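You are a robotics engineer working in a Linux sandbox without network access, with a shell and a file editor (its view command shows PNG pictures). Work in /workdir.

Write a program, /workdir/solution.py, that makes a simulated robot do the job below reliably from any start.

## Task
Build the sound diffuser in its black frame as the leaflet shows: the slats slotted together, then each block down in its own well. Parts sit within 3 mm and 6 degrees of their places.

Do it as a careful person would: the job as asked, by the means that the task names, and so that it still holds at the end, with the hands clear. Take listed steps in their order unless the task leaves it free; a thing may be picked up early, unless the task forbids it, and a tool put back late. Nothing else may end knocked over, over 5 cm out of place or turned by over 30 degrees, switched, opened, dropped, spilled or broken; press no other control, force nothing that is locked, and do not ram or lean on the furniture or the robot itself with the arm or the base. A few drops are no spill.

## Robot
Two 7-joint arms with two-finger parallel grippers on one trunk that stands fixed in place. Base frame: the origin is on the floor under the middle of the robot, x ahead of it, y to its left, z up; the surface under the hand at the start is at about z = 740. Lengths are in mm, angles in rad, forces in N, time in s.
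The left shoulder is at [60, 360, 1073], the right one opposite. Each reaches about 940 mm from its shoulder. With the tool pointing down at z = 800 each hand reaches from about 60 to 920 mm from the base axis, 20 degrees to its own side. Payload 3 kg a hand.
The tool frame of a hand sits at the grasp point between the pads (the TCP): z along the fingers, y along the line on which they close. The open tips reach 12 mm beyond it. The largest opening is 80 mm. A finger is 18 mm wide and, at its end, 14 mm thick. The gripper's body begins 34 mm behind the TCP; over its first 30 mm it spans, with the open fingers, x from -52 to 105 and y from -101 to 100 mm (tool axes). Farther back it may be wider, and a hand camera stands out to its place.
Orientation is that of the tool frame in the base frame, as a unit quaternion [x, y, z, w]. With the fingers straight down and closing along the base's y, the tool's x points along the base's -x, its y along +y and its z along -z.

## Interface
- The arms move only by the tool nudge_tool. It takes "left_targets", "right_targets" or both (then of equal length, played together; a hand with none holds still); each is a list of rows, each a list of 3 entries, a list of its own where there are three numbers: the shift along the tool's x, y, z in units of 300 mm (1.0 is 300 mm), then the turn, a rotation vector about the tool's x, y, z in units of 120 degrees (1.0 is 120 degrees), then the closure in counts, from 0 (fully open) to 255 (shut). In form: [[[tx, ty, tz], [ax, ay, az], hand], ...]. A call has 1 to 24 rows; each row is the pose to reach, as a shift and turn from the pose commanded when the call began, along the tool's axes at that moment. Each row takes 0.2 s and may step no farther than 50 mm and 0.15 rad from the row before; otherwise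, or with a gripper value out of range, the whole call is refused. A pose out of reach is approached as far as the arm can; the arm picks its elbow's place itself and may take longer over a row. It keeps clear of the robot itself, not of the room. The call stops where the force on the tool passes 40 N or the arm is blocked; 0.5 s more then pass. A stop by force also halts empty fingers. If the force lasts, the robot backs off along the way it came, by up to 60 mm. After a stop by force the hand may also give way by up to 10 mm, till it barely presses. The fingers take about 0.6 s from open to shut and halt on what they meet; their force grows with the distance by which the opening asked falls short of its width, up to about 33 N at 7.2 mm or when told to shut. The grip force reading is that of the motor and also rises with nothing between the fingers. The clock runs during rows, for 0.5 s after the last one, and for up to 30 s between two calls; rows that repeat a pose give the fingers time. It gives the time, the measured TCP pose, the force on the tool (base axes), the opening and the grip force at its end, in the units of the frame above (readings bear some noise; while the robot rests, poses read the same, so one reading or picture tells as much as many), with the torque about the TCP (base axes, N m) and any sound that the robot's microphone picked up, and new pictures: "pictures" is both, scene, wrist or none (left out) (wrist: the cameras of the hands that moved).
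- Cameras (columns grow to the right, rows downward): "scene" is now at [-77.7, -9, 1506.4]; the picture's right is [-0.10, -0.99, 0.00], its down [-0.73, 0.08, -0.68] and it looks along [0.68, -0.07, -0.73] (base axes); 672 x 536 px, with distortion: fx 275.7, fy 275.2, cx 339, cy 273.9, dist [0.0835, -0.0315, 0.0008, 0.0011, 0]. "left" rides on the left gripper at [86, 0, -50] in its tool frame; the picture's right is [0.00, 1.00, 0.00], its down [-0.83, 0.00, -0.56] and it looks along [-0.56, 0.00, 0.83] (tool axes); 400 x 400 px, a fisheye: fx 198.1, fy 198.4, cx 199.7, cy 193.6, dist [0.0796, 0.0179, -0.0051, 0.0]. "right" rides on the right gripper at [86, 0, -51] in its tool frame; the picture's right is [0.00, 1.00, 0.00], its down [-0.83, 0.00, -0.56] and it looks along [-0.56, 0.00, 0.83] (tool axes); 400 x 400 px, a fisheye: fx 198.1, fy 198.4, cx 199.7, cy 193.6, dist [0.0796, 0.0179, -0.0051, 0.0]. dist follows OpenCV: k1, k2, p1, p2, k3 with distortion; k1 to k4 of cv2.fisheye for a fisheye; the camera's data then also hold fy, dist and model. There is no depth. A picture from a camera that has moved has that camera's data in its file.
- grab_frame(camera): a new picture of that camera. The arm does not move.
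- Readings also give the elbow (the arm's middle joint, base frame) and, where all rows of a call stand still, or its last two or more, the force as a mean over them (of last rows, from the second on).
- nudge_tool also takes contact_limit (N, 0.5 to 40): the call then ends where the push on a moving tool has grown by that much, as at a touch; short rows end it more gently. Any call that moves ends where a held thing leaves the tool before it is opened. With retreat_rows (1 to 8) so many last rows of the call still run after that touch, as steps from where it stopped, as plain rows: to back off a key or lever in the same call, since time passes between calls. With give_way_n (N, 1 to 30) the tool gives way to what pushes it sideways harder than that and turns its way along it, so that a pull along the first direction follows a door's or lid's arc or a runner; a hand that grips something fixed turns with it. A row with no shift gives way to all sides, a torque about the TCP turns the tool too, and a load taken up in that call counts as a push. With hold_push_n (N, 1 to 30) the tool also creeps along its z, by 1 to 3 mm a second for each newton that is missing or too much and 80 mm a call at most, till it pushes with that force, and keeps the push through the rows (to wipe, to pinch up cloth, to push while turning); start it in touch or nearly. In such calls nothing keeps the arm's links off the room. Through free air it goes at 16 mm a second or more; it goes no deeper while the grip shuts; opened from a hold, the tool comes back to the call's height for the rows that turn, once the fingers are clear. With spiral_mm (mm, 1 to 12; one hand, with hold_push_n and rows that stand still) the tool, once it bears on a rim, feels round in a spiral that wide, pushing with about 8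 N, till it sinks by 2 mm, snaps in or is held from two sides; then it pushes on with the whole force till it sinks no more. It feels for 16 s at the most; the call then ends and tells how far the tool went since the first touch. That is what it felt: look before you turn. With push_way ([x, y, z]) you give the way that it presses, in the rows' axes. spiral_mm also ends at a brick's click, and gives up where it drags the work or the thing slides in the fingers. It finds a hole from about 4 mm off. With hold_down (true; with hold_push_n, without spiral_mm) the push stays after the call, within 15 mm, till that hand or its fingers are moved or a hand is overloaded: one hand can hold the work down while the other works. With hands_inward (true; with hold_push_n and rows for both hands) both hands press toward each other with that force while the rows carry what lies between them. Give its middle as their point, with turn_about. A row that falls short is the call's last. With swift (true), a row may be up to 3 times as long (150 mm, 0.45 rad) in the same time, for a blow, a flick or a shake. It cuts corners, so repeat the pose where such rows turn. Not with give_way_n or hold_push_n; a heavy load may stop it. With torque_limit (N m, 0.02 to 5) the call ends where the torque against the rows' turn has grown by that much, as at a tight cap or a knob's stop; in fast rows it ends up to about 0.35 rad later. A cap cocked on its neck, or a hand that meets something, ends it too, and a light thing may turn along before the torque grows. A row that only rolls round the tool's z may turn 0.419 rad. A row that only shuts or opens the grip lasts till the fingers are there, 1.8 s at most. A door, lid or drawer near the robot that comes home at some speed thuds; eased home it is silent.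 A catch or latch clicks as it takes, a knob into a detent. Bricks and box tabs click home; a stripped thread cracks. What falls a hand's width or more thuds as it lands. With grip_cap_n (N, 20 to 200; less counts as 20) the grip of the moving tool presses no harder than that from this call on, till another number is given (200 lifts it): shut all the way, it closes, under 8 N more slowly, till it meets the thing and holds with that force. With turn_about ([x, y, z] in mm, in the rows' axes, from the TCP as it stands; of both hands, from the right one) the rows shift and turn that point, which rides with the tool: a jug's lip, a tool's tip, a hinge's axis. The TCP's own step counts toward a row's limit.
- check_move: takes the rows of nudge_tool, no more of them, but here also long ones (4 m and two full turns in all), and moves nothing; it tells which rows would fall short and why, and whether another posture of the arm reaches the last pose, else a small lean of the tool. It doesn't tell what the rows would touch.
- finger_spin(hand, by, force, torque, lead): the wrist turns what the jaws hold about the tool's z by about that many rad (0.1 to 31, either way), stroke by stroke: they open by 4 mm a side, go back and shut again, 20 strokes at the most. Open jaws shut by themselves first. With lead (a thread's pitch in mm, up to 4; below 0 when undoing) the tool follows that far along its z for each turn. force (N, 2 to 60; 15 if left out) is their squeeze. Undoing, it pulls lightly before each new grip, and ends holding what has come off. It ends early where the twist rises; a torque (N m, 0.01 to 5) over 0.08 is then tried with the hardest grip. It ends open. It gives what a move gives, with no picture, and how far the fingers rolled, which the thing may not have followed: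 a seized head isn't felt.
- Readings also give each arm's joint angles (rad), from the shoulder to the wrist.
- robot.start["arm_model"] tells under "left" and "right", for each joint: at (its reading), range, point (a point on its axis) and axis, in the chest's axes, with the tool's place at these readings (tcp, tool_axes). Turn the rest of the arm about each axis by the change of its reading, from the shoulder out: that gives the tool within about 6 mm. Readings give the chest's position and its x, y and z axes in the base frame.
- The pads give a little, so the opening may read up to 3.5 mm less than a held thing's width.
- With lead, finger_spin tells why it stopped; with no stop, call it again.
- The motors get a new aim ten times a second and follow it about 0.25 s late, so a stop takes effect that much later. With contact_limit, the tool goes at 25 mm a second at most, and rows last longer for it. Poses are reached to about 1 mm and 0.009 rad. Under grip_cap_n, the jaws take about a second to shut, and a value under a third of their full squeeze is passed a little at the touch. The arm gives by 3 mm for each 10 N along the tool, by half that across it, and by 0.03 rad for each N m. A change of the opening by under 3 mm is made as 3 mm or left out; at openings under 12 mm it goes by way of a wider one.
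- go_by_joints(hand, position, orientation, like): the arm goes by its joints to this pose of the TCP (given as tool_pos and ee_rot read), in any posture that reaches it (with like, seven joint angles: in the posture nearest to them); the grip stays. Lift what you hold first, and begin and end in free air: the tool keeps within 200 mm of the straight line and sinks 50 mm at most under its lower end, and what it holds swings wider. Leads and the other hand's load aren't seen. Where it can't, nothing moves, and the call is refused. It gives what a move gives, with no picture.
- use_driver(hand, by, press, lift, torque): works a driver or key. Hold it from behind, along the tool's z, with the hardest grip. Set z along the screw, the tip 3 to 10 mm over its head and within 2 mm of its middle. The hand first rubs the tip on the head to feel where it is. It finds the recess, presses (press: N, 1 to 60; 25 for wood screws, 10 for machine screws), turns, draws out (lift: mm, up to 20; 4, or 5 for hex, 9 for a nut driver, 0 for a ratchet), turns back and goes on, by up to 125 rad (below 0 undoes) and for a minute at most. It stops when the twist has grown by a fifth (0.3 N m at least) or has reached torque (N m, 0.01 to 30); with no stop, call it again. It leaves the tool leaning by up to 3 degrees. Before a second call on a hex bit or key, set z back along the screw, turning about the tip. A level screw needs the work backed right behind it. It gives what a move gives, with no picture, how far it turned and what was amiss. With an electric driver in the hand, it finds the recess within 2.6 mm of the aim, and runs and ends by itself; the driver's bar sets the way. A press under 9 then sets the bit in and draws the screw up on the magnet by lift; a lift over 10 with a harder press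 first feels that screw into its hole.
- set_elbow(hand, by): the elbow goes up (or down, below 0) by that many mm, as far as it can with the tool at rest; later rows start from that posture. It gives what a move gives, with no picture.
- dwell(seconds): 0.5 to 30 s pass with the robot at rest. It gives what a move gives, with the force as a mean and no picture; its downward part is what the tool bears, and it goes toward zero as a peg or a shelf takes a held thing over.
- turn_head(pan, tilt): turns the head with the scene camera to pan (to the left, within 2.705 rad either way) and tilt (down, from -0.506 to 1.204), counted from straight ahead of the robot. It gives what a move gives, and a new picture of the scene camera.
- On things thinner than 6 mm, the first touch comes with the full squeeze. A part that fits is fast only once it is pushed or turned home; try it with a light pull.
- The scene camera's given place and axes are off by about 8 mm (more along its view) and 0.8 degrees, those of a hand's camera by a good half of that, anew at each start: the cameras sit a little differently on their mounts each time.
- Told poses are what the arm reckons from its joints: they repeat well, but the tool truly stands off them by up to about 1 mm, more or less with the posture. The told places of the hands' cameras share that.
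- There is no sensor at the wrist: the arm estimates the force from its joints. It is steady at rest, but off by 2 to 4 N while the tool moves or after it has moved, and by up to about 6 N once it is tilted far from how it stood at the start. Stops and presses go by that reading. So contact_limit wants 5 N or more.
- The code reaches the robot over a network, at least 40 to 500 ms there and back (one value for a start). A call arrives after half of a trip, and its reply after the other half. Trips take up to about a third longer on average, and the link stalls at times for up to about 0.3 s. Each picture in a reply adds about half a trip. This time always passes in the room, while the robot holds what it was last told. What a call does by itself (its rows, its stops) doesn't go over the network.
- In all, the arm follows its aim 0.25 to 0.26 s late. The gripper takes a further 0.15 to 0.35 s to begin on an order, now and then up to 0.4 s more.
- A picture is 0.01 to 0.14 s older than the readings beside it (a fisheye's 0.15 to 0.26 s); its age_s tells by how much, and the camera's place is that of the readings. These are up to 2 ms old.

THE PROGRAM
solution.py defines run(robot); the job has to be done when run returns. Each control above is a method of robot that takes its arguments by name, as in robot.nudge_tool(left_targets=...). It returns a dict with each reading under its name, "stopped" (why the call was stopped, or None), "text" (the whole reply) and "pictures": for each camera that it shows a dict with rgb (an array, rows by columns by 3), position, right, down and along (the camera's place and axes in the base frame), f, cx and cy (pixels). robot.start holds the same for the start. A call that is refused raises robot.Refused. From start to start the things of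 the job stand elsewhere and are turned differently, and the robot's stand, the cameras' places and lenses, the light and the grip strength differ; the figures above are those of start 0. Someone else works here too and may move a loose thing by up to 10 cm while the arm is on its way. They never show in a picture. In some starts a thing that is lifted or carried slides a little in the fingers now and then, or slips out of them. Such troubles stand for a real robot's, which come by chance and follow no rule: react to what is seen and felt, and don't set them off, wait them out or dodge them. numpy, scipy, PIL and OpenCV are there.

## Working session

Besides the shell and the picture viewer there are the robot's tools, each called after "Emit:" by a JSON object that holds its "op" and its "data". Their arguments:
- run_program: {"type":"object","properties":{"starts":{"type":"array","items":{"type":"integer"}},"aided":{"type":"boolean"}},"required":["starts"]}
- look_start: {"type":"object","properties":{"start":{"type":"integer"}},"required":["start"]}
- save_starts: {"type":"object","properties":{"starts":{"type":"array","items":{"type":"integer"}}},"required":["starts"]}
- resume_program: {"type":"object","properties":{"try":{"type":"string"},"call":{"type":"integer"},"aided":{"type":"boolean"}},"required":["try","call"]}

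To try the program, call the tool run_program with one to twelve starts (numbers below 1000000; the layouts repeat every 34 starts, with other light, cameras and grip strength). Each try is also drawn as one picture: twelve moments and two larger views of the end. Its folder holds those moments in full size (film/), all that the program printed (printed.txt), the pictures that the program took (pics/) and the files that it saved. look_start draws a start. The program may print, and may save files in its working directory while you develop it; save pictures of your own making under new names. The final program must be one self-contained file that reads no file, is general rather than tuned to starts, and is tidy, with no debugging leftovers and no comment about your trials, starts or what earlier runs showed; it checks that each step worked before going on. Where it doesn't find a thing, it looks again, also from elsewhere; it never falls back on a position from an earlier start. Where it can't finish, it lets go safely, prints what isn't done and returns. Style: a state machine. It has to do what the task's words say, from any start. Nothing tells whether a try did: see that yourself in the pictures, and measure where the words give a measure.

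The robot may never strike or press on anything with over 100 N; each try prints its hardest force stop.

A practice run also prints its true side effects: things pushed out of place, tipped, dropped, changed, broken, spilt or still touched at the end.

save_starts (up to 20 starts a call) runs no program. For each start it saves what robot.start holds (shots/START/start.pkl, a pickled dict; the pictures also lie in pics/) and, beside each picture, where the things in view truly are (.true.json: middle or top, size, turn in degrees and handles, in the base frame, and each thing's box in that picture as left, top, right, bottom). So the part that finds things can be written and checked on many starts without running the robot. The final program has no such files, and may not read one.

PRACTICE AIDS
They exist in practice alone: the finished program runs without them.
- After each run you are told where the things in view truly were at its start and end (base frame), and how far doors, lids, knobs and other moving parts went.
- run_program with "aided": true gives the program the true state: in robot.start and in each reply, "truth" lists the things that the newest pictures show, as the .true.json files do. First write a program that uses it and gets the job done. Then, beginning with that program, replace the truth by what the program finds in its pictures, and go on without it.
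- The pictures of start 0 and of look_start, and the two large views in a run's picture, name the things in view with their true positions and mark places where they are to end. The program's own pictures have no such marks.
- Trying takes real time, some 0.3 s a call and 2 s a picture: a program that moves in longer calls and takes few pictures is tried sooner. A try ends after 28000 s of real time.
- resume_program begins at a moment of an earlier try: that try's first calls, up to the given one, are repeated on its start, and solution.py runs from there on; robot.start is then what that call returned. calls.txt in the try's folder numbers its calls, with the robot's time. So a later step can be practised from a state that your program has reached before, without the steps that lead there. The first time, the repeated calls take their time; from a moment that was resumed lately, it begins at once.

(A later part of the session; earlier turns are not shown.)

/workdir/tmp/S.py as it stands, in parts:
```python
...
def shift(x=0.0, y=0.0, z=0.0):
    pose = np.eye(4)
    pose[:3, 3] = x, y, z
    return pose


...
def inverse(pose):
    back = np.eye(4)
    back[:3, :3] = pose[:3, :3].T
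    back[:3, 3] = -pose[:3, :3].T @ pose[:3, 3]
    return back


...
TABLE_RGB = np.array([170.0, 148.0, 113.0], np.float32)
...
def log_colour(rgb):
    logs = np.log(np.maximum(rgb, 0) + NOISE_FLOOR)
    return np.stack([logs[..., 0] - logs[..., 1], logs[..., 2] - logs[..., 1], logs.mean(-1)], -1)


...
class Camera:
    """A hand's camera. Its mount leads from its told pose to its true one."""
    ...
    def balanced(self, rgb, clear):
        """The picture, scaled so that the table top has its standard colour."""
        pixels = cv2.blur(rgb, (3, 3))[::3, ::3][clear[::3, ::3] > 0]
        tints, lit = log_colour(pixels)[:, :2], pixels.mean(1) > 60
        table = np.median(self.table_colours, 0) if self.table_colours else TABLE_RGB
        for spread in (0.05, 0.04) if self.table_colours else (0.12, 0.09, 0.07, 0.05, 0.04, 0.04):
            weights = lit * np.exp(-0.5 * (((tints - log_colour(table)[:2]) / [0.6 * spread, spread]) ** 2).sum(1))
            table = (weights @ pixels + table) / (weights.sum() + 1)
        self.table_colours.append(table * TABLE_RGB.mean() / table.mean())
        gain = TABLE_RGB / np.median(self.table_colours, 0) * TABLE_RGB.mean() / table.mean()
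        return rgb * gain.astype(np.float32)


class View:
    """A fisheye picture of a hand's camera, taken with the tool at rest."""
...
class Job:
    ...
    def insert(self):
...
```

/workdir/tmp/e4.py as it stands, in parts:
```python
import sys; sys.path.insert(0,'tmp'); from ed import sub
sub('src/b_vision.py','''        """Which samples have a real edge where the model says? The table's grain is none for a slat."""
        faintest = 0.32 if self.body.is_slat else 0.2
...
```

```bash
cd /workdir && cat tmp/build.sh; cat tmp/dev.py | head -120; cat tmp/cfg.py
```

```text
cd /workdir; cat src/[a-f]_*.py > tmp/S.py
if [ "$1" = clean ]; then cp tmp/S.py solution.py; else cat tmp/S.py tmp/dev.py tmp/cfg.py > solution.py; fi
python3 -c "import ast;ast.parse(open('solution.py').read())"; python3 -m pyflakes tmp/S.py 2>/dev/null; wc -l solution.py


# ======================= development add-on (not part of the final file) =======================
import pickle as _pk, time as _tm
np.set_printoptions(suppress=True, precision=2, linewidth=200)
_LOG = []; _RNG = []
def _p(*a): _LOG.append(' '.join(str(x) for x in a))
def _sh(T): return f"{T[:3,3].round(1)}{Rotation.from_matrix(T[:3,:3]).as_euler('xyz',degrees=True).round(1)}"
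def _wrap(cls, name, after):
    f = getattr(cls, name)
    def g(s, *a, **k):
        pre = [x.pose.copy() for x in a if isinstance(x, Body)]
        r = f(s, *a, **k); after(s, a, k, r, pre); return r
    setattr(cls, name, g)
class _Rec:
    def __init__(s, r): s._r = r; s.start = r.start; s.Refused = r.Refused; s.calls = []; s.t = 0; s.n = 0
    job = None; plan = None; done = 0
    def _due(s, k):
        j = s.job
        if not (s.plan and j.held and 'contact_limit' not in k and j.move.arm.name + '_targets' in k): return False
        rows = k[j.move.arm.name + '_targets']
        if rows[0][2] < 250 or np.linalg.norm(rows[-1][0]) < 0.05: return False
        s.plan[0] -= 1
        return s.plan[0] < 0
    def _drop(s, k):
        arm = s.job.move.arm; key = arm.name + '_targets'; rows = k[key]; cut = int(s.plan[1] * max(len(rows) - 4, 1)); s.plan = None; s.done += 1
        g = round(255 * (1 - (arm.width + 8) / 80))
        if _DROP.get('scatter') and s.lifting:
            R = _RNG[0]; part = s.job.held; low = s.job.move.grip
            T = shift(*R.uniform(-1, 1, 2) * _DROP['scatter'][0]) @ shift(z=R.uniform(*_DROP['scatter'][2])) @ arm.aim @ turn(x=R.uniform(-1, 1) * _DROP['scatter'][1] * DEGREE)
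            if _DROP.get('topple') and not part.is_slat: T = shift(z=max(TABLE + 125 - T[2, 3], 0)) @ level(T @ DOWN, T[2, 3]) @ turn(z=R.uniform(-0.5, 0.5)) @ DOWN @ turn(y=0.9)
            if part.is_slat: T[1, 3] = arm.aim[1, 3] + R.normal(0, 3)
            up = shift(z=T[2, 3] - arm.aim[2, 3]) @ arm.aim
            rows = arm._rows(arm.between(arm.aim, up) + arm.between(up, T) + [T] * 3)[key]; cut = len(rows) - 2; g = 90
            if not part.is_slat: g = 0
        s._r.nudge_tool(**{key: rows[:cut] + [[r[0], r[1], g] for r in rows[cut:cut + 3]]})
        o = s._r.nudge_tool(**{key: [[[0, 0, 0], [0, 0, 0], 255]] * 2})
        _p('   DROPPED on purpose at', o[arm.name + '_tool_pos'])
        o['stopped'] = 'the held thing left the tool'; return o
    def __getattr__(s, n):
        def g(**k):
            s.n += 1
            try: o = s._drop(k) if n == 'nudge_tool' and s._due(k) else getattr(s._r, n)(**k)
            except s._r.Refused as e:
                s.calls.append((n, k, str(e))); _p('REFUSED', n, e); raise
            c = dict(o); c.pop('truth', None)
            if c.get('pictures'): c['pictures'] = {h: {kk: vv for kk, vv in p.items() if kk != 'rgb'} for h, p in c['pictures'].items()}
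            s.calls.append((n, k, c)); s.t = o.get('time_s', s.t)
            if n == 'check_move' and 'fall short' in o['text']: _p('   check', o['text'][:300])
            if n == 'go_by_joints': _p('   joints', k['hand'], o[k['hand'] + '_elbow'])
            return o
        return g
_SNAP = []
def _snap(what, b, views, part=None, extra=None):
    bodies = b.bodies
    _SNAP.append(dict(what=what, call=_ROB[0].n, views=[(v.tag, v.tool, v.opening_, v.camera.mount.copy()) for v in views],
        frame=b.frame and b.frame.pose.copy(), leaflet=b.leaflet and b.leaflet.pose.copy(), seats=[s.part and s.part.pose.copy() for s in b.seats] if False else [None if s.part is None else s.part.pose.copy() for s in b.seats],
        loose=[(p.kind, p.pose.copy()) for p in b.loose], part=None if part is None else (part.kind, part.pose.copy(), bodies.index(part) if part in bodies else None), extra=extra))
_ROB = []
def _pre(cls, name, before):
    f = getattr(cls, name)
    def g(s, *a, **k):
        before(s, a, k); return f(s, *a, **k)
    setattr(cls, name, g)
def _hooks(rob):
    _ROB.append(rob)
    def vw(s, a, k, r, p): r.tag = (rob.n, s.name); r.opening_ = s.width
    _wrap(Arm, 'view', vw)
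    _pre(Bench, 'track_frame', lambda s, a, k: _snap('frame', s, a[0], None, (a[1:], k)))
    _pre(Bench, 'find_parts', lambda s, a, k: _snap('parts', s, s.views, None, a + tuple(k.values())))
    _pre(Bench, 'judge_guess', lambda s, a, k: (_snap('judge', s, s.views, None, [(g.kind, g.pose.copy()) for g in s.guesses]), _p('   guess', s.guesses[0].kind, _sh(s.guesses[0].pose), round(s.guesses[0].mark, 2), 'of', len(s.guesses)), setattr(s, 'g0', s.guesses[0]), setattr(s, 'l0', list(s.loose))))
    _wrap(Bench, 'judge_guess', lambda s, a, k, r, p: _p('   judged', round(s.g0.mark, 2), [f'{b.kind} {_sh(b.pose)} {b.mark:.2f}' for b in s.loose if b not in s.l0], 'missing', dict(s.missing)))
    _pre(Bench, 'find_grip', lambda s, a, k: _snap('grip', s, a[0], a[1], a[2]))
    _pre(Bench, 'examine', lambda s, a, k: len(a[0]) <= 3 and _snap('examine', s, a[0], a[1], a[2:]))
    _wrap(Bench, 'track_frame', lambda s, a, k, r, p: _p('   frame', round(r, 2), _sh(s.frame.pose)))
    _wrap(Bench, 'calibrate', lambda s, a, k, r, p: _p('   mount', r, _sh(a[0][0].camera.mount), _sh(s.frame.pose)))
    _wrap(Bench, 'find_leaflet', lambda s, a, k, r, p: _p('   leaflet', s.leaflet and _sh(s.leaflet.pose)))
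    _wrap(Bench, 'find_parts', lambda s, a, k, r, p: _p('   parts', *[f'\n      {b.kind} {_sh(b.pose)} {getattr(b,"seen",0):.2f}' for b in s.loose], '\n      missing', dict(s.missing)))
    def ex(s, a, k, r, p):
        a[1].seen = r
        if len(a[0]) <= 3: _p('   examine', a[1].kind, round(r, 2), 'moved', _sh(inverse(p[0]) @ a[1].pose))
    _wrap(Bench, 'examine', ex)
    _wrap(Bench, 'find_grip', lambda s, a, k, r, p: _p('   grip', round(support([Matches(a[0][0], a[1], s.bodies, 2)]), 2), 'part moved in tool', _sh(inverse(r) @ a[2])))
    def fo(s, a, k, r, p):
        if len(a) > 1 and a[1] or k.get('touch'):
            _p('   touch', a[1] if len(a) > 1 else k.get('touch'), 'STOP' if r else 'free', 'short of end', (s.pose[:3, 3] - a[0][-1][:3, 3]).round(1), 'F', s.reply[s.name + '_contact_force'], 'T', s.reply[s.name + '_torque'])
    _wrap(Arm, 'follow', fo)
    for st in State:
        n = st.name.lower()
        if hasattr(Job, n):
            def mk(n, f):
                def g(s):
                    t = _tm.process_time(); _p(f'#{len(rob.calls)} t{rob.t:.0f}', n.upper()); r = f(s); t = _tm.process_time() - t
                    if t > 3: _p(f'   cpu {t:.0f}')
                    m = s.move
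                    if n == 'plan' and m and r is State.APPROACH:
                        _p('==', m.arm.name, m.seat.name if m.seat else ('handover ' if m.onward else 'aside ') + m.part.kind, 'from', _sh(m.start), 'to', _sh(m.goal), 'grip', _sh(m.grip @ DOWN), 'cost', round(m.cost, 1), 'open', round(m.opening), 'slant', round(m.slant / DEGREE))
                    if n == 'plan' and m and r is State.APPROACH:
                        rob.plan = None
                        if any(w in m.part.kind for w in _DROP['kinds']) and (m.seat or not _DROP.get('topple')) and (m.start[0, 3] < 690 or not _DROP.get('topple') or _RNG[0].random() < 0.4) and rob.done < _DROP['most'] and _RNG[0].random() < _DROP['p']:
                            rob.plan = [0, 0.7 * _RNG[0].random()] if _RNG[0].random() < _DROP['lift'] else [1, _RNG[0].uniform(_DROP.get('late', 0), 1)]
                        rob.lifting = bool(rob.plan and rob.plan[0] == 0)
                        if _DROP['until'] and _DROP['until'] in s.bench.open_seats[0].kind: return State.FINISH
                    if n == 'insert': _p('   end at', _sh(inverse(m.goal) @ m.arm.pose @ inverse(m.grip)), 'tries', s.tries)
                    if n == 'grasp': _p('   width', m.arm.width)
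                    return r
                return g
            setattr(Job, n, mk(n, getattr(Job, n)))
    _wrap(Job, 'trouble', lambda s, a, k, r, p: _p('!!! TROUBLE', a[0]))
def run(robot):
    import warnings; warnings.simplefilter('ignore')
    rob = _Rec(robot); _hooks(rob); Job.MOST_TROUBLES = 14 + _DROP['most']
    _RNG.append(np.random.default_rng(_DROP['seed'] + int(robot.start['pictures']['scene']['rgb'][::40, ::40].sum())))
    import builtins
    g = globals(); g['print'] = lambda *a: builtins.print(*a) if not str(a[0]).startswith('Placed') else None
    rob.job = Job(rob)
    try: rob.job.run()
    finally:
        open('log.txt', 'w').write('\n'.join(_LOG) + '\n')
        st = dict(robot.start); st.pop('pictures', None); st.pop('truth', None)
_DROP = dict(kinds=['block'], most=0, p=0.35, lift=0.5, topple=True, until=None, seed=9, late=0.3, scatter=(12, 5, (40, 60)))
```

```bash
cd /workdir && cat > tmp/u1.py <<'E'
import sys, json, glob, cv2, numpy as np
sys.path.insert(0,'tmp')
import importlib
S = importlib.import_module(sys.argv[2] if len(sys.argv)>2 else 'S')
from scipy.spatial.transform import Rotation
np.set_printoptions(suppress=True, precision=3, linewidth=200)
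def load(f, cam, opening=80):
    p = json.load(open(f[:-4]+'.json')); p['rgb'] = cv2.imread(f)[..., ::-1].copy()
    told = S.shift(*p['position']); told[:3,:3] = np.array([p['right'],p['down'],p['along']]).T
    m = S.shift(86,0,-50); m[:3,:3] = np.array([[0,1,0],[-0.8283,0,-0.5603],[-0.5603,0,0.8283]]).T
    return S.View(p, cam, told @ S.inverse(m), opening)
if __name__ == '__main__':
    d = sys.argv[1]
    for side in ('left','right'):
        cam = S.Camera()
        for f in sorted(glob.glob(f'runs/{d}/pics/*_{side}.png'))[1:7]:
            v = load(f, cam); print(f, cam.table_colours[-1], S.log_colour(cam.table_colours[-1])[:2]-S.log_colour(S.TABLE_RGB)[:2], 'wood', v.shares['wood'][v.clear>0].mean().round(2))
E
python tmp/u1.py 034_start164; python - <<'E'
import cv2,sys
sys.path.insert(0,'/workdir/tmp'); import S, numpy as np
im=cv2.imread('/workdir/runs/034_start164/pics/003_left.png')[...,::-1].astype(float)
for n,(x,y) in dict(table=(210,25),table2=(210,190),tray=(80,90),wall=(380,290),leaf=(170,262),frame=(210,110)).items():
    c=im[y-3:y+4,x-3:x+4].mean((0,1)); print(n,c.round(),(S.log_colour(c)-S.log_colour(S.TABLE_RGB)).round(3))
E
```

```text
runs/034_start164/pics/003_left.png [170.389 140.921 119.689] [0.048 0.099] wood 0.5
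runs/034_start164/pics/010_left.png [169.677 140.875 120.448] [0.044 0.105] wood 0.48
runs/034_start164/pics/011_left.png [169.36  140.829 120.811] [0.043 0.108] wood 0.5
runs/034_start164/pics/013_left.png [170.395 140.792 119.812] [0.049 0.101] wood 0.42
runs/034_start164/pics/014_left.png [170.172 140.94  119.888] [0.047 0.1  ] wood 0.43
runs/034_start164/pics/019_left.png [170.126 140.9   119.975] [0.047 0.101] wood 0.5
runs/034_start164/pics/007_right.png [177.881 148.373 104.746] [ 0.04  -0.072] wood 0.35
runs/034_start164/pics/023_right.png [177.791 148.328 104.881] [ 0.04 -0.07] wood 0.35
runs/034_start164/pics/041_right.png [178.062 148.376 104.562] [ 0.041 -0.073] wood 0.35
runs/034_start164/pics/058_right.png [178.133 148.387 104.48 ] [ 0.042 -0.074] wood 0.35
table [215. 161. 111.] [ 0.142 -0.099  0.096]
table2 [181. 133.  86.] [ 0.163 -0.145 -0.097]
tray [152. 127. 113.] [ 0.035  0.136 -0.083]
wall [185. 152. 129.] [0.056 0.098 0.075]
leaf [184. 151. 126.] [0.059 0.084 0.066]
frame [65. 54. 48.] [ 0.026  0.153 -0.838]
```

```bash
cd /workdir && cp -r src tmp/src_034 && cp solution.py tmp/solution_034.py && cp tmp/S.py tmp/S034.py && python - <<'E'
import sys; sys.path.insert(0,'tmp'); from ed import sub
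sub('src/b_vision.py', '''        table = np.median(self.table_colours, 0) if self.table_colours else TABLE_RGB
        for spread in (0.05, 0.04) if self.table_colours else (0.12, 0.09, 0.07, 0.05, 0.04, 0.04):
''', '''        # Whatever the camera's cast, the table is yellower than the white and grey things around it.
        yellowness = tints[:, 0] - tints[:, 1]
        table = np.median(self.table_colours or pixels[lit & (yellowness > np.percentile(yellowness[lit], 70))], 0)
        for spread in (0.05, 0.04) + (0.04,) * 3 * (not self.table_colours):
''')
E
cat src/[a-f]_*.py > tmp/S.py
cat > tmp/u2.py <<'E'
import sys, json, glob, cv2, numpy as np, os
sys.path.insert(0,'tmp'); sys.argv=sys.argv[:1]
import S, S034, u1
np.set_printoptions(suppress=True, precision=3, linewidth=200)
seen=set(); rows=[]; rng=np.random.default_rng(0); bad=0; n=0; worst=0
for d in sorted(glob.glob('runs/*_start*'))[::-1]:
    st=d.split('start')[1]
    if st in seen: continue
    for side in ('left','right'):
        fs=sorted(glob.glob(f'{d}/pics/*_{side}.png'))
        if len(fs)<3: continue
        seen.add(st)
        f=fs[1]; v=u1.load(f,S.Camera()); rgb=cv2.imread(f)[...,::-1].astype(np.float32)
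        a=S.Camera(); a.balanced(rgb,v.clear); b=S034.Camera(); b.balanced(rgb,v.clear)
        ta,tb=[(S.log_colour(c.table_colours[0])-S.log_colour(S.TABLE_RGB))[:2] for c in (a,b)]
        px=rgb[v.clear>0]; t=S.log_colour(px)[:,:2]-S.log_colour(S.TABLE_RGB)[:2]; lit=px.mean(1)>60
        share=(np.abs((t-ta)/[0.05,0.08]).max(1)<1)[lit].mean(); bright=px[lit&(np.abs((t-ta)/[0.03,0.05]).max(1)<1)].mean()
        rows.append((*ta,share,bright))
        if np.abs(ta-tb).max()>0.008: print(f,'new',ta,'old',tb,'share',round(share,2))
        for k in range(4):
            g=np.exp(rng.uniform(-0.25,0.25,3)-ta[[0,0,1]]*[1,0,1]).astype(np.float32)*0.85; c=S.Camera(); c.balanced(np.minimum(rgb*g,255),v.clear)
            back=c.table_colours[0]/g; back*=S.TABLE_RGB.mean()/back.mean(); e=np.abs((S.log_colour(back)-S.log_colour(S.TABLE_RGB))[:2]-ta).max(); n+=1; bad+=e>0.04; worst=max(worst,e)
rows=np.array(rows); print(len(rows),'cast/share/brightness percentiles'); print(np.percentile(rows,[0,1,5,50,95,99,100],axis=0)); print('synthetic casts',n,'bad',bad,'worst',worst)
E
python tmp/u2.py
```

```text
runs/034_start164/pics/003_left.png new [ 0.156 -0.122] old [0.048 0.099] share 0.44
runs/034_start162/pics/012_right.png new [ 0.1   -0.058] old [ 0.093 -0.043] share 0.49
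242 cast/share/brightness percentiles
[[ -0.141  -0.122   0.385  95.043]
 [ -0.081  -0.078   0.392  99.561]
 [ -0.054  -0.052   0.407 108.738]
 [ -0.003  -0.001   0.5   133.887]
 [  0.053   0.052   0.614 160.976]
 [  0.096   0.073   0.631 169.461]
 [  0.156   0.135   0.643 189.72 ]]
synthetic casts 968 bad 0 worst 0.0014096088849768762
```

View /workdir/runs/034_start162/film.png

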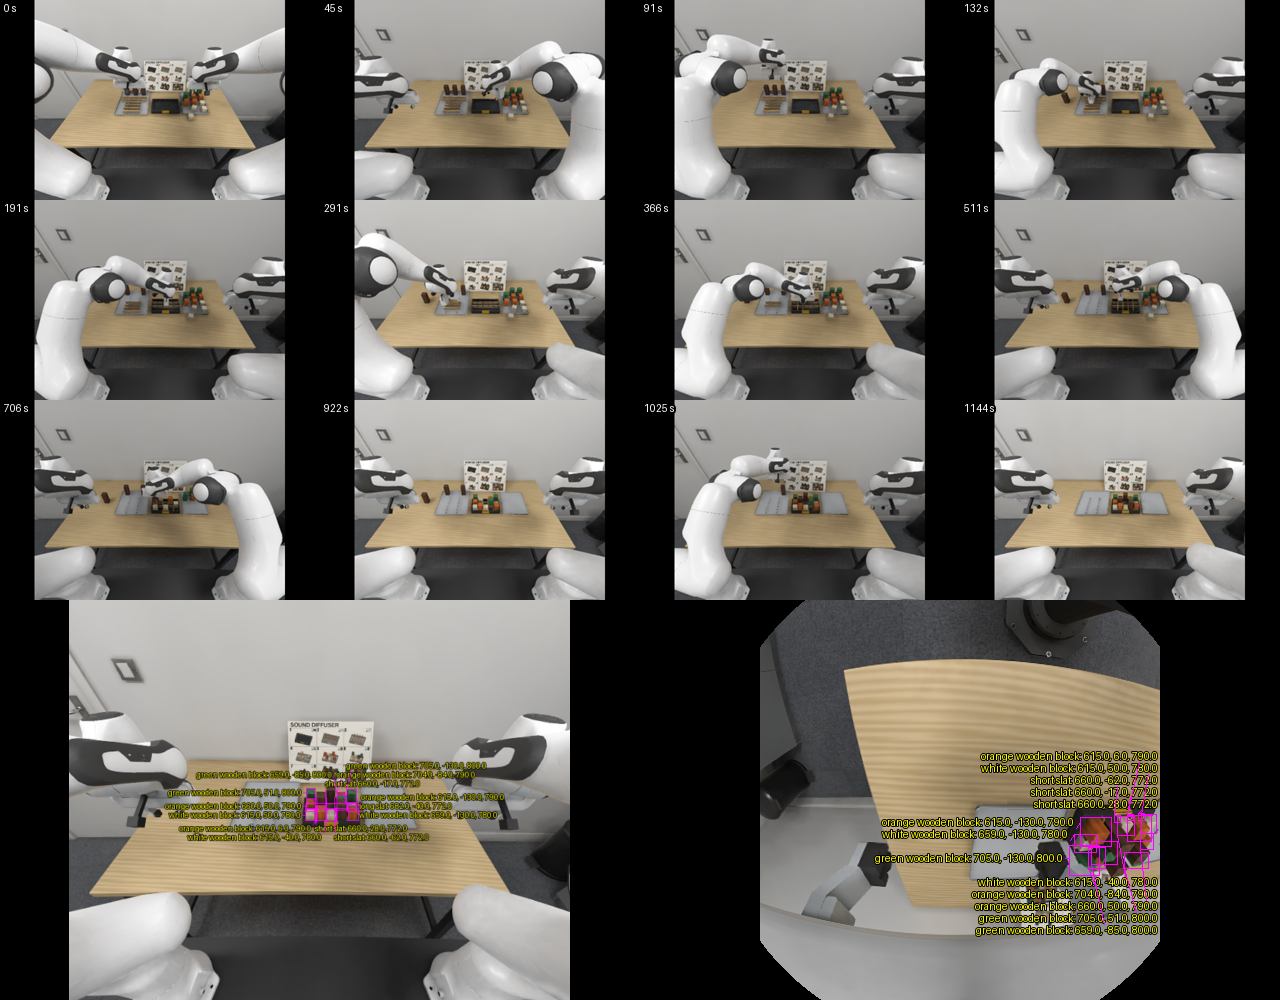

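```bash
cd /workdir && ls runs/034_start162/pics/*.png | sed 's/.*\///' | tr '\n' ' ' | cut -c1-1400; rm -f tmp/t.png; python - <<'E'
import cv2, numpy as np, glob
fs=sorted(glob.glob('runs/034_start162/pics/*.png'))
fs=[f for f in fs if 'scene' not in f]
idx=[i for i,f in enumerate(fs)]
sel=fs[24:33]+fs[-3:]
ims=[]
for f in sel:
    im=cv2.imread(f); cv2.putText(im,f.split('/')[-1],(5,20),0,0.6,(0,255,255),2); ims.append(im)
cv2.imwrite('tmp/t.png',np.vstack([np.hstack(ims[i:i+4]) for i in (0,4,8)]))
E
```

```text
000_left.png 000_right.png 000_scene.png 003_left.png 005_left.png 006_left.png 008_left.png 009_left.png 012_right.png 014_right.png 015_right.png 017_right.png 019_right.png 020_right.png 022_right.png 025_left.png 026_left.png 028_left.png 031_left.png 037_left.png 045_left.png 047_left.png 054_left.png 058_left.png 067_left.png 069_left.png 076_left.png 084_right.png 086_right.png 087_right.png 088_right.png 090_right.png 092_left.png 093_left.png 095_left.png 098_right.png 099_right.png 103_left.png 109_left.png 112_left.png 121_left.png 124_left.png 129_left.png 133_left.png 142_left.png 144_left.png 150_left.png 153_left.png 162_left.png 164_left.png 170_left.png 173_left.png 182_left.png 187_right.png 192_right.png 196_right.png 202_right.png 204_right.png 210_right.png 213_right.png 219_right.png 221_right.png 227_right.png 230_right.png 237_right.png 239_right.png 244_right.png 247_right.png 254_right.png 256_right.png 261_right.png 265_right.png 271_right.png 273_right.png 278_right.png 282_right.png 288_right.png 290_right.png 295_right.png 299_right.png 305_right.png 307_right.png 312_right.png 316_right.png 322_right.png 324_right.png 329_right.png 333_right.png 339_right.png 341_right.png 346_right.png 349_right.png 356_right.png 358_right.png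 363_right.png 366_right.png 372_right.png 376_left.png 381_left.png 384_left.png 390_left.png 392_left.png 398_left.png 4
```

View /workdir/tmp/t.png

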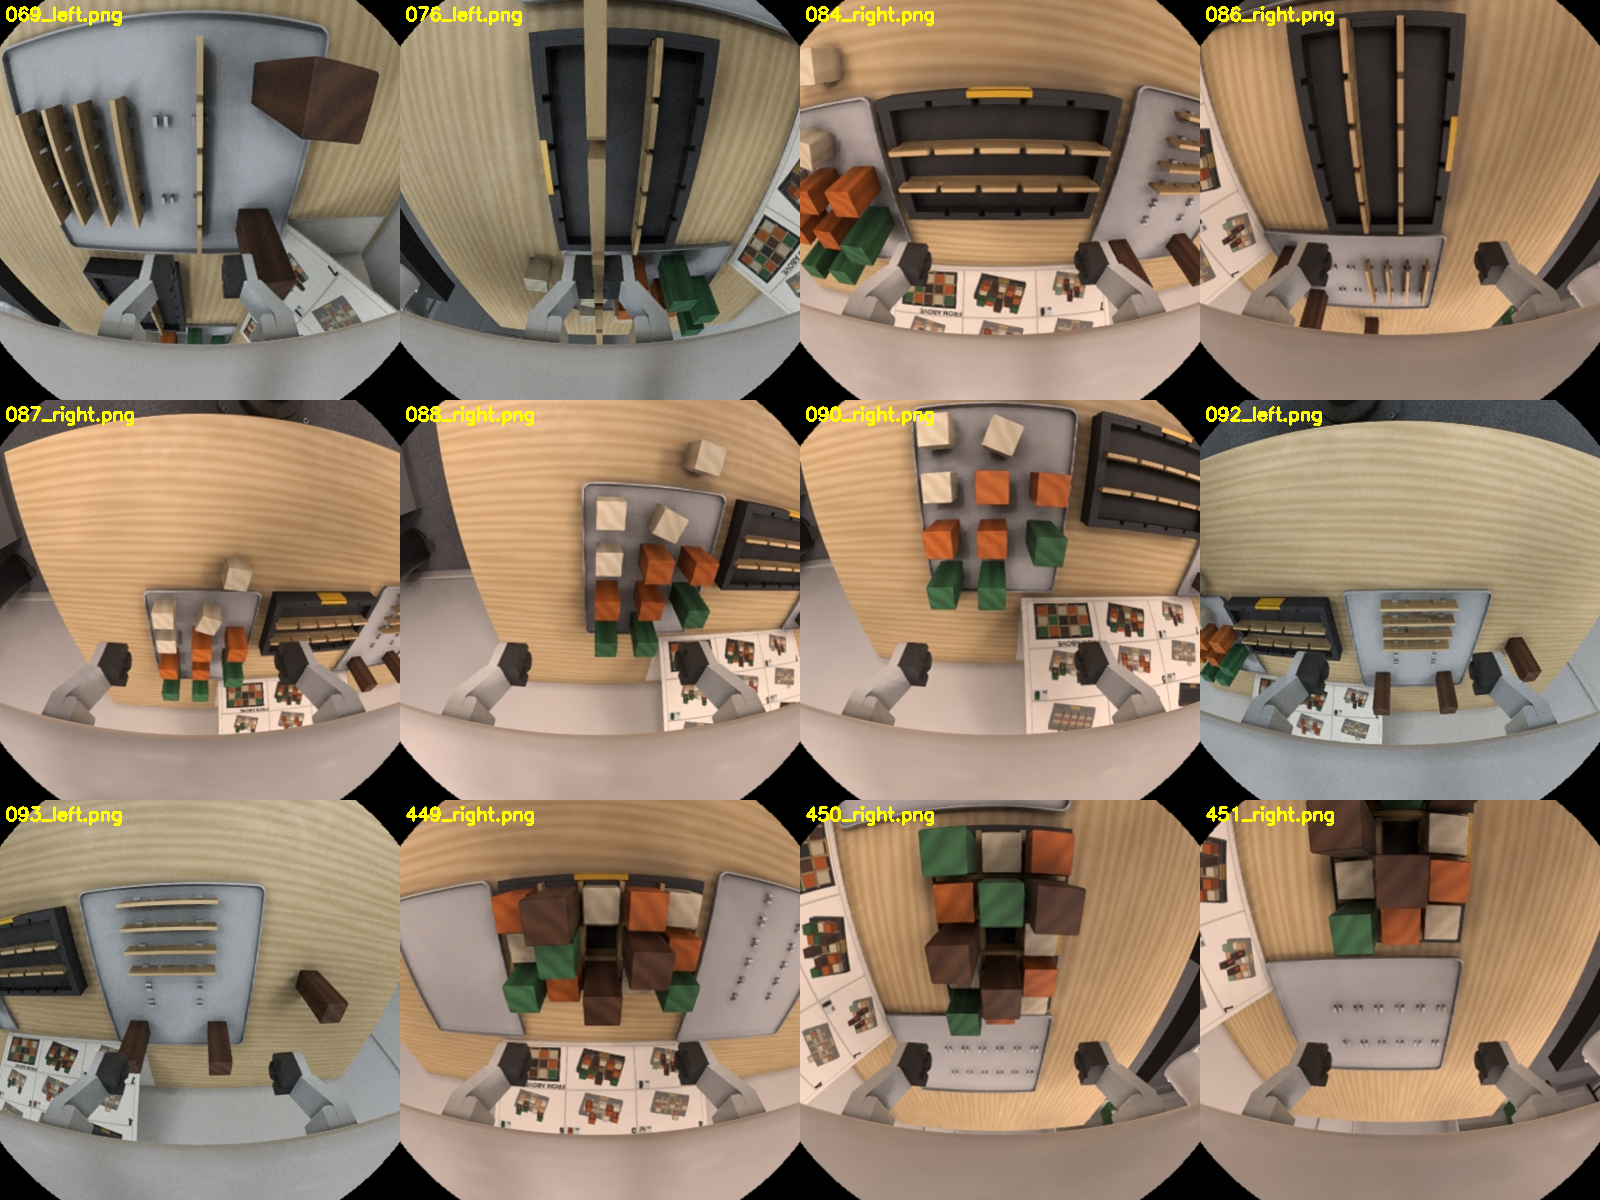

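```bash
cd /workdir && python - <<'E'
import sys; sys.path.insert(0,'tmp'); from ed import sub
sub('src/b_vision.py', '''        for spread in (0.05, 0.04) + (0.04,) * 3 * (not self.table_colours):
''', '''        for spread in (0.05, 0.04):
''')
E
cat src/[a-f]_*.py > tmp/S.py; python tmp/u2.py
```

```text
runs/034_start166/pics/003_left.png new [-0.015  0.001] old [-0.018  0.009] share 0.4
runs/034_start164/pics/003_left.png new [ 0.158 -0.127] old [0.048 0.099] share 0.43
runs/034_start162/pics/012_right.png new [ 0.101 -0.061] old [ 0.093 -0.043] share 0.49
runs/025_start79/pics/003_left.png new [ 0.065 -0.052] old [ 0.062 -0.044] share 0.44
runs/020_start75/pics/013_right.png new [ 0.032 -0.017] old [ 0.028 -0.009] share 0.48
runs/012_start20/pics/013_right.png new [ 0.036 -0.029] old [ 0.032 -0.019] share 0.5
242 cast/share/brightness percentiles
[[ -0.14   -0.127   0.382  94.44 ]
 [ -0.08   -0.081   0.39   99.445]
 [ -0.053  -0.056   0.406 108.681]
 [ -0.001  -0.004   0.498 133.473]
 [  0.055   0.048   0.613 160.625]
 [  0.098   0.069   0.631 169.11 ]
 [  0.158   0.132   0.642 189.53 ]]
synthetic casts 968 bad 0 worst 0.003041790423320201
```

Emit:
{"op": "save_starts", "data": {"starts": [2000,2001,2002,2003,2004,2005,2006,2007,2008,2009,2010,2011,2012,2013,2014,2015,2016,2017,2018,2019]}}

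```text
shots/2000: start.pkl, pics/000_scene.true.json, pics/000_right.true.json, pics/000_left.true.json
shots/2001: start.pkl, pics/000_scene.true.json, pics/000_right.true.json, pics/000_left.true.json
shots/2002: start.pkl, pics/000_scene.true.json, pics/000_right.true.json, pics/000_left.true.json
shots/2003: start.pkl, pics/000_scene.true.json, pics/000_right.true.json, pics/000_left.true.json
shots/2004: start.pkl, pics/000_scene.true.json, pics/000_right.true.json, pics/000_left.true.json
shots/2005: start.pkl, pics/000_scene.true.json, pics/000_right.true.json, pics/000_left.true.json
shots/2006: start.pkl, pics/000_scene.true.json, pics/000_right.true.json, pics/000_left.true.json
shots/2007: start.pkl, pics/000_scene.true.json, pics/000_right.true.json, pics/000_left.true.json
shots/2008: start.pkl, pics/000_scene.true.json, pics/000_right.true.json, pics/000_left.true.json
shots/2009: start.pkl, pics/000_scene.true.json, pics/000_right.true.json, pics/000_left.true.json
shots/2010: start.pkl, pics/000_scene.true.json, pics/000_right.true.json, pics/000_left.true.json
shots/2011: start.pkl, pics/000_scene.true.json, pics/000_right.true.json, pics/000_left.true.json
shots/2012: start.pkl, pics/000_scene.true.json, pics/000_right.true.json, pics/000_left.true.json
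shots/2013: start.pkl, pics/000_scene.true.json, pics/000_right.true.json, pics/000_left.true.json
shots/2014: start.pkl, pics/000_scene.true.json, pics/000_right.true.json, pics/000_left.true.json
shots/2015: start.pkl, pics/000_scene.true.json, pics/000_right.true.json, pics/000_left.true.json
shots/2016: start.pkl, pics/000_scene.true.json, pics/000_right.true.json, pics/000_left.true.json
shots/2017: start.pkl, pics/000_scene.true.json, pics/000_right.true.json, pics/000_left.true.json
shots/2018: start.pkl, pics/000_scene.true.json, pics/000_right.true.json, pics/000_left.true.json
shots/2019: start.pkl, pics/000_scene.true.json, pics/000_right.true.json, pics/000_left.true.json
```

Emit:
{"op": "save_starts", "data": {"starts": [2020,2021,2022,2023,2024,2025,2026,2027,2028,2029,2030,2031,2032,2033,2034,2035,2036,2037,2038,2039]}}

```text
shots/2020: start.pkl, pics/000_scene.true.json, pics/000_right.true.json, pics/000_left.true.json
shots/2021: start.pkl, pics/000_scene.true.json, pics/000_right.true.json, pics/000_left.true.json
shots/2022: start.pkl, pics/000_scene.true.json, pics/000_right.true.json, pics/000_left.true.json
shots/2023: start.pkl, pics/000_scene.true.json, pics/000_right.true.json, pics/000_left.true.json
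shots/2024: start.pkl, pics/000_scene.true.json, pics/000_right.true.json, pics/000_left.true.json
shots/2025: start.pkl, pics/000_scene.true.json, pics/000_right.true.json, pics/000_left.true.json
shots/2026: start.pkl, pics/000_scene.true.json, pics/000_right.true.json, pics/000_left.true.json
shots/2027: start.pkl, pics/000_scene.true.json, pics/000_right.true.json, pics/000_left.true.json
shots/2028: start.pkl, pics/000_scene.true.json, pics/000_right.true.json, pics/000_left.true.json
shots/2029: start.pkl, pics/000_scene.true.json, pics/000_right.true.json, pics/000_left.true.json
shots/2030: start.pkl, pics/000_scene.true.json, pics/000_right.true.json, pics/000_left.true.json
shots/2031: start.pkl, pics/000_scene.true.json, pics/000_right.true.json, pics/000_left.true.json
shots/2032: start.pkl, pics/000_scene.true.json, pics/000_right.true.json, pics/000_left.true.json
shots/2033: start.pkl, pics/000_scene.true.json, pics/000_right.true.json, pics/000_left.true.json
shots/2034: start.pkl, pics/000_scene.true.json, pics/000_right.true.json, pics/000_left.true.json
shots/2035: start.pkl, pics/000_scene.true.json, pics/000_right.true.json, pics/000_left.true.json
shots/2036: start.pkl, pics/000_scene.true.json, pics/000_right.true.json, pics/000_left.true.json
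shots/2037: start.pkl, pics/000_scene.true.json, pics/000_right.true.json, pics/000_left.true.json
shots/2038: start.pkl, pics/000_scene.true.json, pics/000_right.true.json, pics/000_left.true.json
shots/2039: start.pkl, pics/000_scene.true.json, pics/000_right.true.json, pics/000_left.true.json
```

Emit:
{"op": "save_starts", "data": {"starts": [2040,2041,2042,2043,2044,2045,2046,2047,2048,2049,2050,2051,2052,2053,2054,2055,2056,2057,2058,2059]}}

```text
shots/2040: start.pkl, pics/000_scene.true.json, pics/000_right.true.json, pics/000_left.true.json
shots/2041: start.pkl, pics/000_scene.true.json, pics/000_right.true.json, pics/000_left.true.json
shots/2042: start.pkl, pics/000_scene.true.json, pics/000_right.true.json, pics/000_left.true.json
shots/2043: start.pkl, pics/000_scene.true.json, pics/000_right.true.json, pics/000_left.true.json
shots/2044: start.pkl, pics/000_scene.true.json, pics/000_right.true.json, pics/000_left.true.json
shots/2045: start.pkl, pics/000_scene.true.json, pics/000_right.true.json, pics/000_left.true.json
shots/2046: start.pkl, pics/000_scene.true.json, pics/000_right.true.json, pics/000_left.true.json
shots/2047: start.pkl, pics/000_scene.true.json, pics/000_right.true.json, pics/000_left.true.json
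shots/2048: start.pkl, pics/000_scene.true.json, pics/000_right.true.json, pics/000_left.true.json
shots/2049: start.pkl, pics/000_scene.true.json, pics/000_right.true.json, pics/000_left.true.json
shots/2050: start.pkl, pics/000_scene.true.json, pics/000_right.true.json, pics/000_left.true.json
shots/2051: start.pkl, pics/000_scene.true.json, pics/000_right.true.json, pics/000_left.true.json
shots/2052: start.pkl, pics/000_scene.true.json, pics/000_right.true.json, pics/000_left.true.json
shots/2053: start.pkl, pics/000_scene.true.json, pics/000_right.true.json, pics/000_left.true.json
shots/2054: start.pkl, pics/000_scene.true.json, pics/000_right.true.json, pics/000_left.true.json
shots/2055: start.pkl, pics/000_scene.true.json, pics/000_right.true.json, pics/000_left.true.json
shots/2056: start.pkl, pics/000_scene.true.json, pics/000_right.true.json, pics/000_left.true.json
shots/2057: start.pkl, pics/000_scene.true.json, pics/000_right.true.json, pics/000_left.true.json
shots/2058: start.pkl, pics/000_scene.true.json, pics/000_right.true.json, pics/000_left.true.json
shots/2059: start.pkl, pics/000_scene.true.json, pics/000_right.true.json, pics/000_left.true.json
```

Emit:
{"op": "save_starts", "data": {"starts": [2060,2061,2062,2063,2064,2065,2066,2067,2068,2069,2070,2071,2072,2073,2074,2075,2076,2077,2078,2079]}}

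```text
shots/2060: start.pkl, pics/000_scene.true.json, pics/000_right.true.json, pics/000_left.true.json
shots/2061: start.pkl, pics/000_scene.true.json, pics/000_right.true.json, pics/000_left.true.json
shots/2062: start.pkl, pics/000_scene.true.json, pics/000_right.true.json, pics/000_left.true.json
shots/2063: start.pkl, pics/000_scene.true.json, pics/000_right.true.json, pics/000_left.true.json
shots/2064: start.pkl, pics/000_scene.true.json, pics/000_right.true.json, pics/000_left.true.json
shots/2065: start.pkl, pics/000_scene.true.json, pics/000_right.true.json, pics/000_left.true.json
shots/2066: start.pkl, pics/000_scene.true.json, pics/000_right.true.json, pics/000_left.true.json
shots/2067: start.pkl, pics/000_scene.true.json, pics/000_right.true.json, pics/000_left.true.json
shots/2068: start.pkl, pics/000_scene.true.json, pics/000_right.true.json, pics/000_left.true.json
shots/2069: start.pkl, pics/000_scene.true.json, pics/000_right.true.json, pics/000_left.true.json
shots/2070: start.pkl, pics/000_scene.true.json, pics/000_right.true.json, pics/000_left.true.json
shots/2071: start.pkl, pics/000_scene.true.json, pics/000_right.true.json, pics/000_left.true.json
shots/2072: start.pkl, pics/000_scene.true.json, pics/000_right.true.json, pics/000_left.true.json
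shots/2073: start.pkl, pics/000_scene.true.json, pics/000_right.true.json, pics/000_left.true.json
shots/2074: start.pkl, pics/000_scene.true.json, pics/000_right.true.json, pics/000_left.true.json
shots/2075: start.pkl, pics/000_scene.true.json, pics/000_right.true.json, pics/000_left.true.json
shots/2076: start.pkl, pics/000_scene.true.json, pics/000_right.true.json, pics/000_left.true.json
shots/2077: start.pkl, pics/000_scene.true.json, pics/000_right.true.json, pics/000_left.true.json
shots/2078: start.pkl, pics/000_scene.true.json, pics/000_right.true.json, pics/000_left.true.json
shots/2079: start.pkl, pics/000_scene.true.json, pics/000_right.true.json, pics/000_left.true.json
```

Emit:
{"op": "save_starts", "data": {"starts": [2080,2081,2082,2083,2084,2085,2086,2087,2088,2089,2090,2091,2092,2093,2094,2095,2096,2097,2098,2099]}}

```text
shots/2080: start.pkl, pics/000_scene.true.json, pics/000_right.true.json, pics/000_left.true.json
shots/2081: start.pkl, pics/000_scene.true.json, pics/000_right.true.json, pics/000_left.true.json
shots/2082: start.pkl, pics/000_scene.true.json, pics/000_right.true.json, pics/000_left.true.json
shots/2083: start.pkl, pics/000_scene.true.json, pics/000_right.true.json, pics/000_left.true.json
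shots/2084: start.pkl, pics/000_scene.true.json, pics/000_right.true.json, pics/000_left.true.json
shots/2085: start.pkl, pics/000_scene.true.json, pics/000_right.true.json, pics/000_left.true.json
shots/2086: start.pkl, pics/000_scene.true.json, pics/000_right.true.json, pics/000_left.true.json
shots/2087: start.pkl, pics/000_scene.true.json, pics/000_right.true.json, pics/000_left.true.json
shots/2088: start.pkl, pics/000_scene.true.json, pics/000_right.true.json, pics/000_left.true.json
shots/2089: start.pkl, pics/000_scene.true.json, pics/000_right.true.json, pics/000_left.true.json
shots/2090: start.pkl, pics/000_scene.true.json, pics/000_right.true.json, pics/000_left.true.json
shots/2091: start.pkl, pics/000_scene.true.json, pics/000_right.true.json, pics/000_left.true.json
shots/2092: start.pkl, pics/000_scene.true.json, pics/000_right.true.json, pics/000_left.true.json
shots/2093: start.pkl, pics/000_scene.true.json, pics/000_right.true.json, pics/000_left.true.json
shots/2094: start.pkl, pics/000_scene.true.json, pics/000_right.true.json, pics/000_left.true.json
shots/2095: start.pkl, pics/000_scene.true.json, pics/000_right.true.json, pics/000_left.true.json
shots/2096: start.pkl, pics/000_scene.true.json, pics/000_right.true.json, pics/000_left.true.json
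shots/2097: start.pkl, pics/000_scene.true.json, pics/000_right.true.json, pics/000_left.true.json
shots/2098: start.pkl, pics/000_scene.true.json, pics/000_right.true.json, pics/000_left.true.json
shots/2099: start.pkl, pics/000_scene.true.json, pics/000_right.true.json, pics/000_left.true.json
```

Emit:
{"op": "save_starts", "data": {"starts": [2100,2101,2102,2103,2104,2105,2106,2107,2108,2109,2110,2111,2112,2113,2114,2115,2116,2117,2118,2119]}}

```text
shots/2100: start.pkl, pics/000_scene.true.json, pics/000_right.true.json, pics/000_left.true.json
shots/2101: start.pkl, pics/000_scene.true.json, pics/000_right.true.json, pics/000_left.true.json
shots/2102: start.pkl, pics/000_scene.true.json, pics/000_right.true.json, pics/000_left.true.json
shots/2103: start.pkl, pics/000_scene.true.json, pics/000_right.true.json, pics/000_left.true.json
shots/2104: start.pkl, pics/000_scene.true.json, pics/000_right.true.json, pics/000_left.true.json
shots/2105: start.pkl, pics/000_scene.true.json, pics/000_right.true.json, pics/000_left.true.json
shots/2106: start.pkl, pics/000_scene.true.json, pics/000_right.true.json, pics/000_left.true.json
shots/2107: start.pkl, pics/000_scene.true.json, pics/000_right.true.json, pics/000_left.true.json
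shots/2108: start.pkl, pics/000_scene.true.json, pics/000_right.true.json, pics/000_left.true.json
shots/2109: start.pkl, pics/000_scene.true.json, pics/000_right.true.json, pics/000_left.true.json
shots/2110: start.pkl, pics/000_scene.true.json, pics/000_right.true.json, pics/000_left.true.json
shots/2111: start.pkl, pics/000_scene.true.json, pics/000_right.true.json, pics/000_left.true.json
shots/2112: start.pkl, pics/000_scene.true.json, pics/000_right.true.json, pics/000_left.true.json
shots/2113: start.pkl, pics/000_scene.true.json, pics/000_right.true.json, pics/000_left.true.json
shots/2114: start.pkl, pics/000_scene.true.json, pics/000_right.true.json, pics/000_left.true.json
shots/2115: start.pkl, pics/000_scene.true.json, pics/000_right.true.json, pics/000_left.true.json
shots/2116: start.pkl, pics/000_scene.true.json, pics/000_right.true.json, pics/000_left.true.json
shots/2117: start.pkl, pics/000_scene.true.json, pics/000_right.true.json, pics/000_left.true.json
shots/2118: start.pkl, pics/000_scene.true.json, pics/000_right.true.json, pics/000_left.true.json
shots/2119: start.pkl, pics/000_scene.true.json, pics/000_right.true.json, pics/000_left.true.json
```

Emit:
{"op": "save_starts", "data": {"starts": [2120,2121,2122,2123,2124,2125,2126,2127,2128,2129,2130,2131,2132,2133,2134,2135,2136,2137,2138,2139]}}

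```text
shots/2120: start.pkl, pics/000_scene.true.json, pics/000_right.true.json, pics/000_left.true.json
shots/2121: start.pkl, pics/000_scene.true.json, pics/000_right.true.json, pics/000_left.true.json
shots/2122: start.pkl, pics/000_scene.true.json, pics/000_right.true.json, pics/000_left.true.json
shots/2123: start.pkl, pics/000_scene.true.json, pics/000_right.true.json, pics/000_left.true.json
shots/2124: start.pkl, pics/000_scene.true.json, pics/000_right.true.json, pics/000_left.true.json
shots/2125: start.pkl, pics/000_scene.true.json, pics/000_right.true.json, pics/000_left.true.json
shots/2126: start.pkl, pics/000_scene.true.json, pics/000_right.true.json, pics/000_left.true.json
shots/2127: start.pkl, pics/000_scene.true.json, pics/000_right.true.json, pics/000_left.true.json
shots/2128: start.pkl, pics/000_scene.true.json, pics/000_right.true.json, pics/000_left.true.json
shots/2129: start.pkl, pics/000_scene.true.json, pics/000_right.true.json, pics/000_left.true.json
shots/2130: start.pkl, pics/000_scene.true.json, pics/000_right.true.json, pics/000_left.true.json
shots/2131: start.pkl, pics/000_scene.true.json, pics/000_right.true.json, pics/000_left.true.json
shots/2132: start.pkl, pics/000_scene.true.json, pics/000_right.true.json, pics/000_left.true.json
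shots/2133: start.pkl, pics/000_scene.true.json, pics/000_right.true.json, pics/000_left.true.json
shots/2134: start.pkl, pics/000_scene.true.json, pics/000_right.true.json, pics/000_left.true.json
shots/2135: start.pkl, pics/000_scene.true.json, pics/000_right.true.json, pics/000_left.true.json
shots/2136: start.pkl, pics/000_scene.true.json, pics/000_right.true.json, pics/000_left.true.json
shots/2137: start.pkl, pics/000_scene.true.json, pics/000_right.true.json, pics/000_left.true.json
shots/2138: start.pkl, pics/000_scene.true.json, pics/000_right.true.json, pics/000_left.true.json
shots/2139: start.pkl, pics/000_scene.true.json, pics/000_right.true.json, pics/000_left.true.json
```

Emit:
{"op": "save_starts", "data": {"starts": [2140,2141,2142,2143,2144,2145,2146,2147,2148,2149,2150,2151,2152,2153,2154,2155,2156,2157,2158,2159]}}

```text
shots/2140: start.pkl, pics/000_scene.true.json, pics/000_right.true.json, pics/000_left.true.json
shots/2141: start.pkl, pics/000_scene.true.json, pics/000_right.true.json, pics/000_left.true.json
shots/2142: start.pkl, pics/000_scene.true.json, pics/000_right.true.json, pics/000_left.true.json
shots/2143: start.pkl, pics/000_scene.true.json, pics/000_right.true.json, pics/000_left.true.json
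shots/2144: start.pkl, pics/000_scene.true.json, pics/000_right.true.json, pics/000_left.true.json
shots/2145: start.pkl, pics/000_scene.true.json, pics/000_right.true.json, pics/000_left.true.json
shots/2146: start.pkl, pics/000_scene.true.json, pics/000_right.true.json, pics/000_left.true.json
shots/2147: start.pkl, pics/000_scene.true.json, pics/000_right.true.json, pics/000_left.true.json
shots/2148: start.pkl, pics/000_scene.true.json, pics/000_right.true.json, pics/000_left.true.json
shots/2149: start.pkl, pics/000_scene.true.json, pics/000_right.true.json, pics/000_left.true.json
shots/2150: start.pkl, pics/000_scene.true.json, pics/000_right.true.json, pics/000_left.true.json
shots/2151: start.pkl, pics/000_scene.true.json, pics/000_right.true.json, pics/000_left.true.json
shots/2152: start.pkl, pics/000_scene.true.json, pics/000_right.true.json, pics/000_left.true.json
shots/2153: start.pkl, pics/000_scene.true.json, pics/000_right.true.json, pics/000_left.true.json
shots/2154: start.pkl, pics/000_scene.true.json, pics/000_right.true.json, pics/000_left.true.json
shots/2155: start.pkl, pics/000_scene.true.json, pics/000_right.true.json, pics/000_left.true.json
shots/2156: start.pkl, pics/000_scene.true.json, pics/000_right.true.json, pics/000_left.true.json
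shots/2157: start.pkl, pics/000_scene.true.json, pics/000_right.true.json, pics/000_left.true.json
shots/2158: start.pkl, pics/000_scene.true.json, pics/000_right.true.json, pics/000_left.true.json
shots/2159: start.pkl, pics/000_scene.true.json, pics/000_right.true.json, pics/000_left.true.json
```

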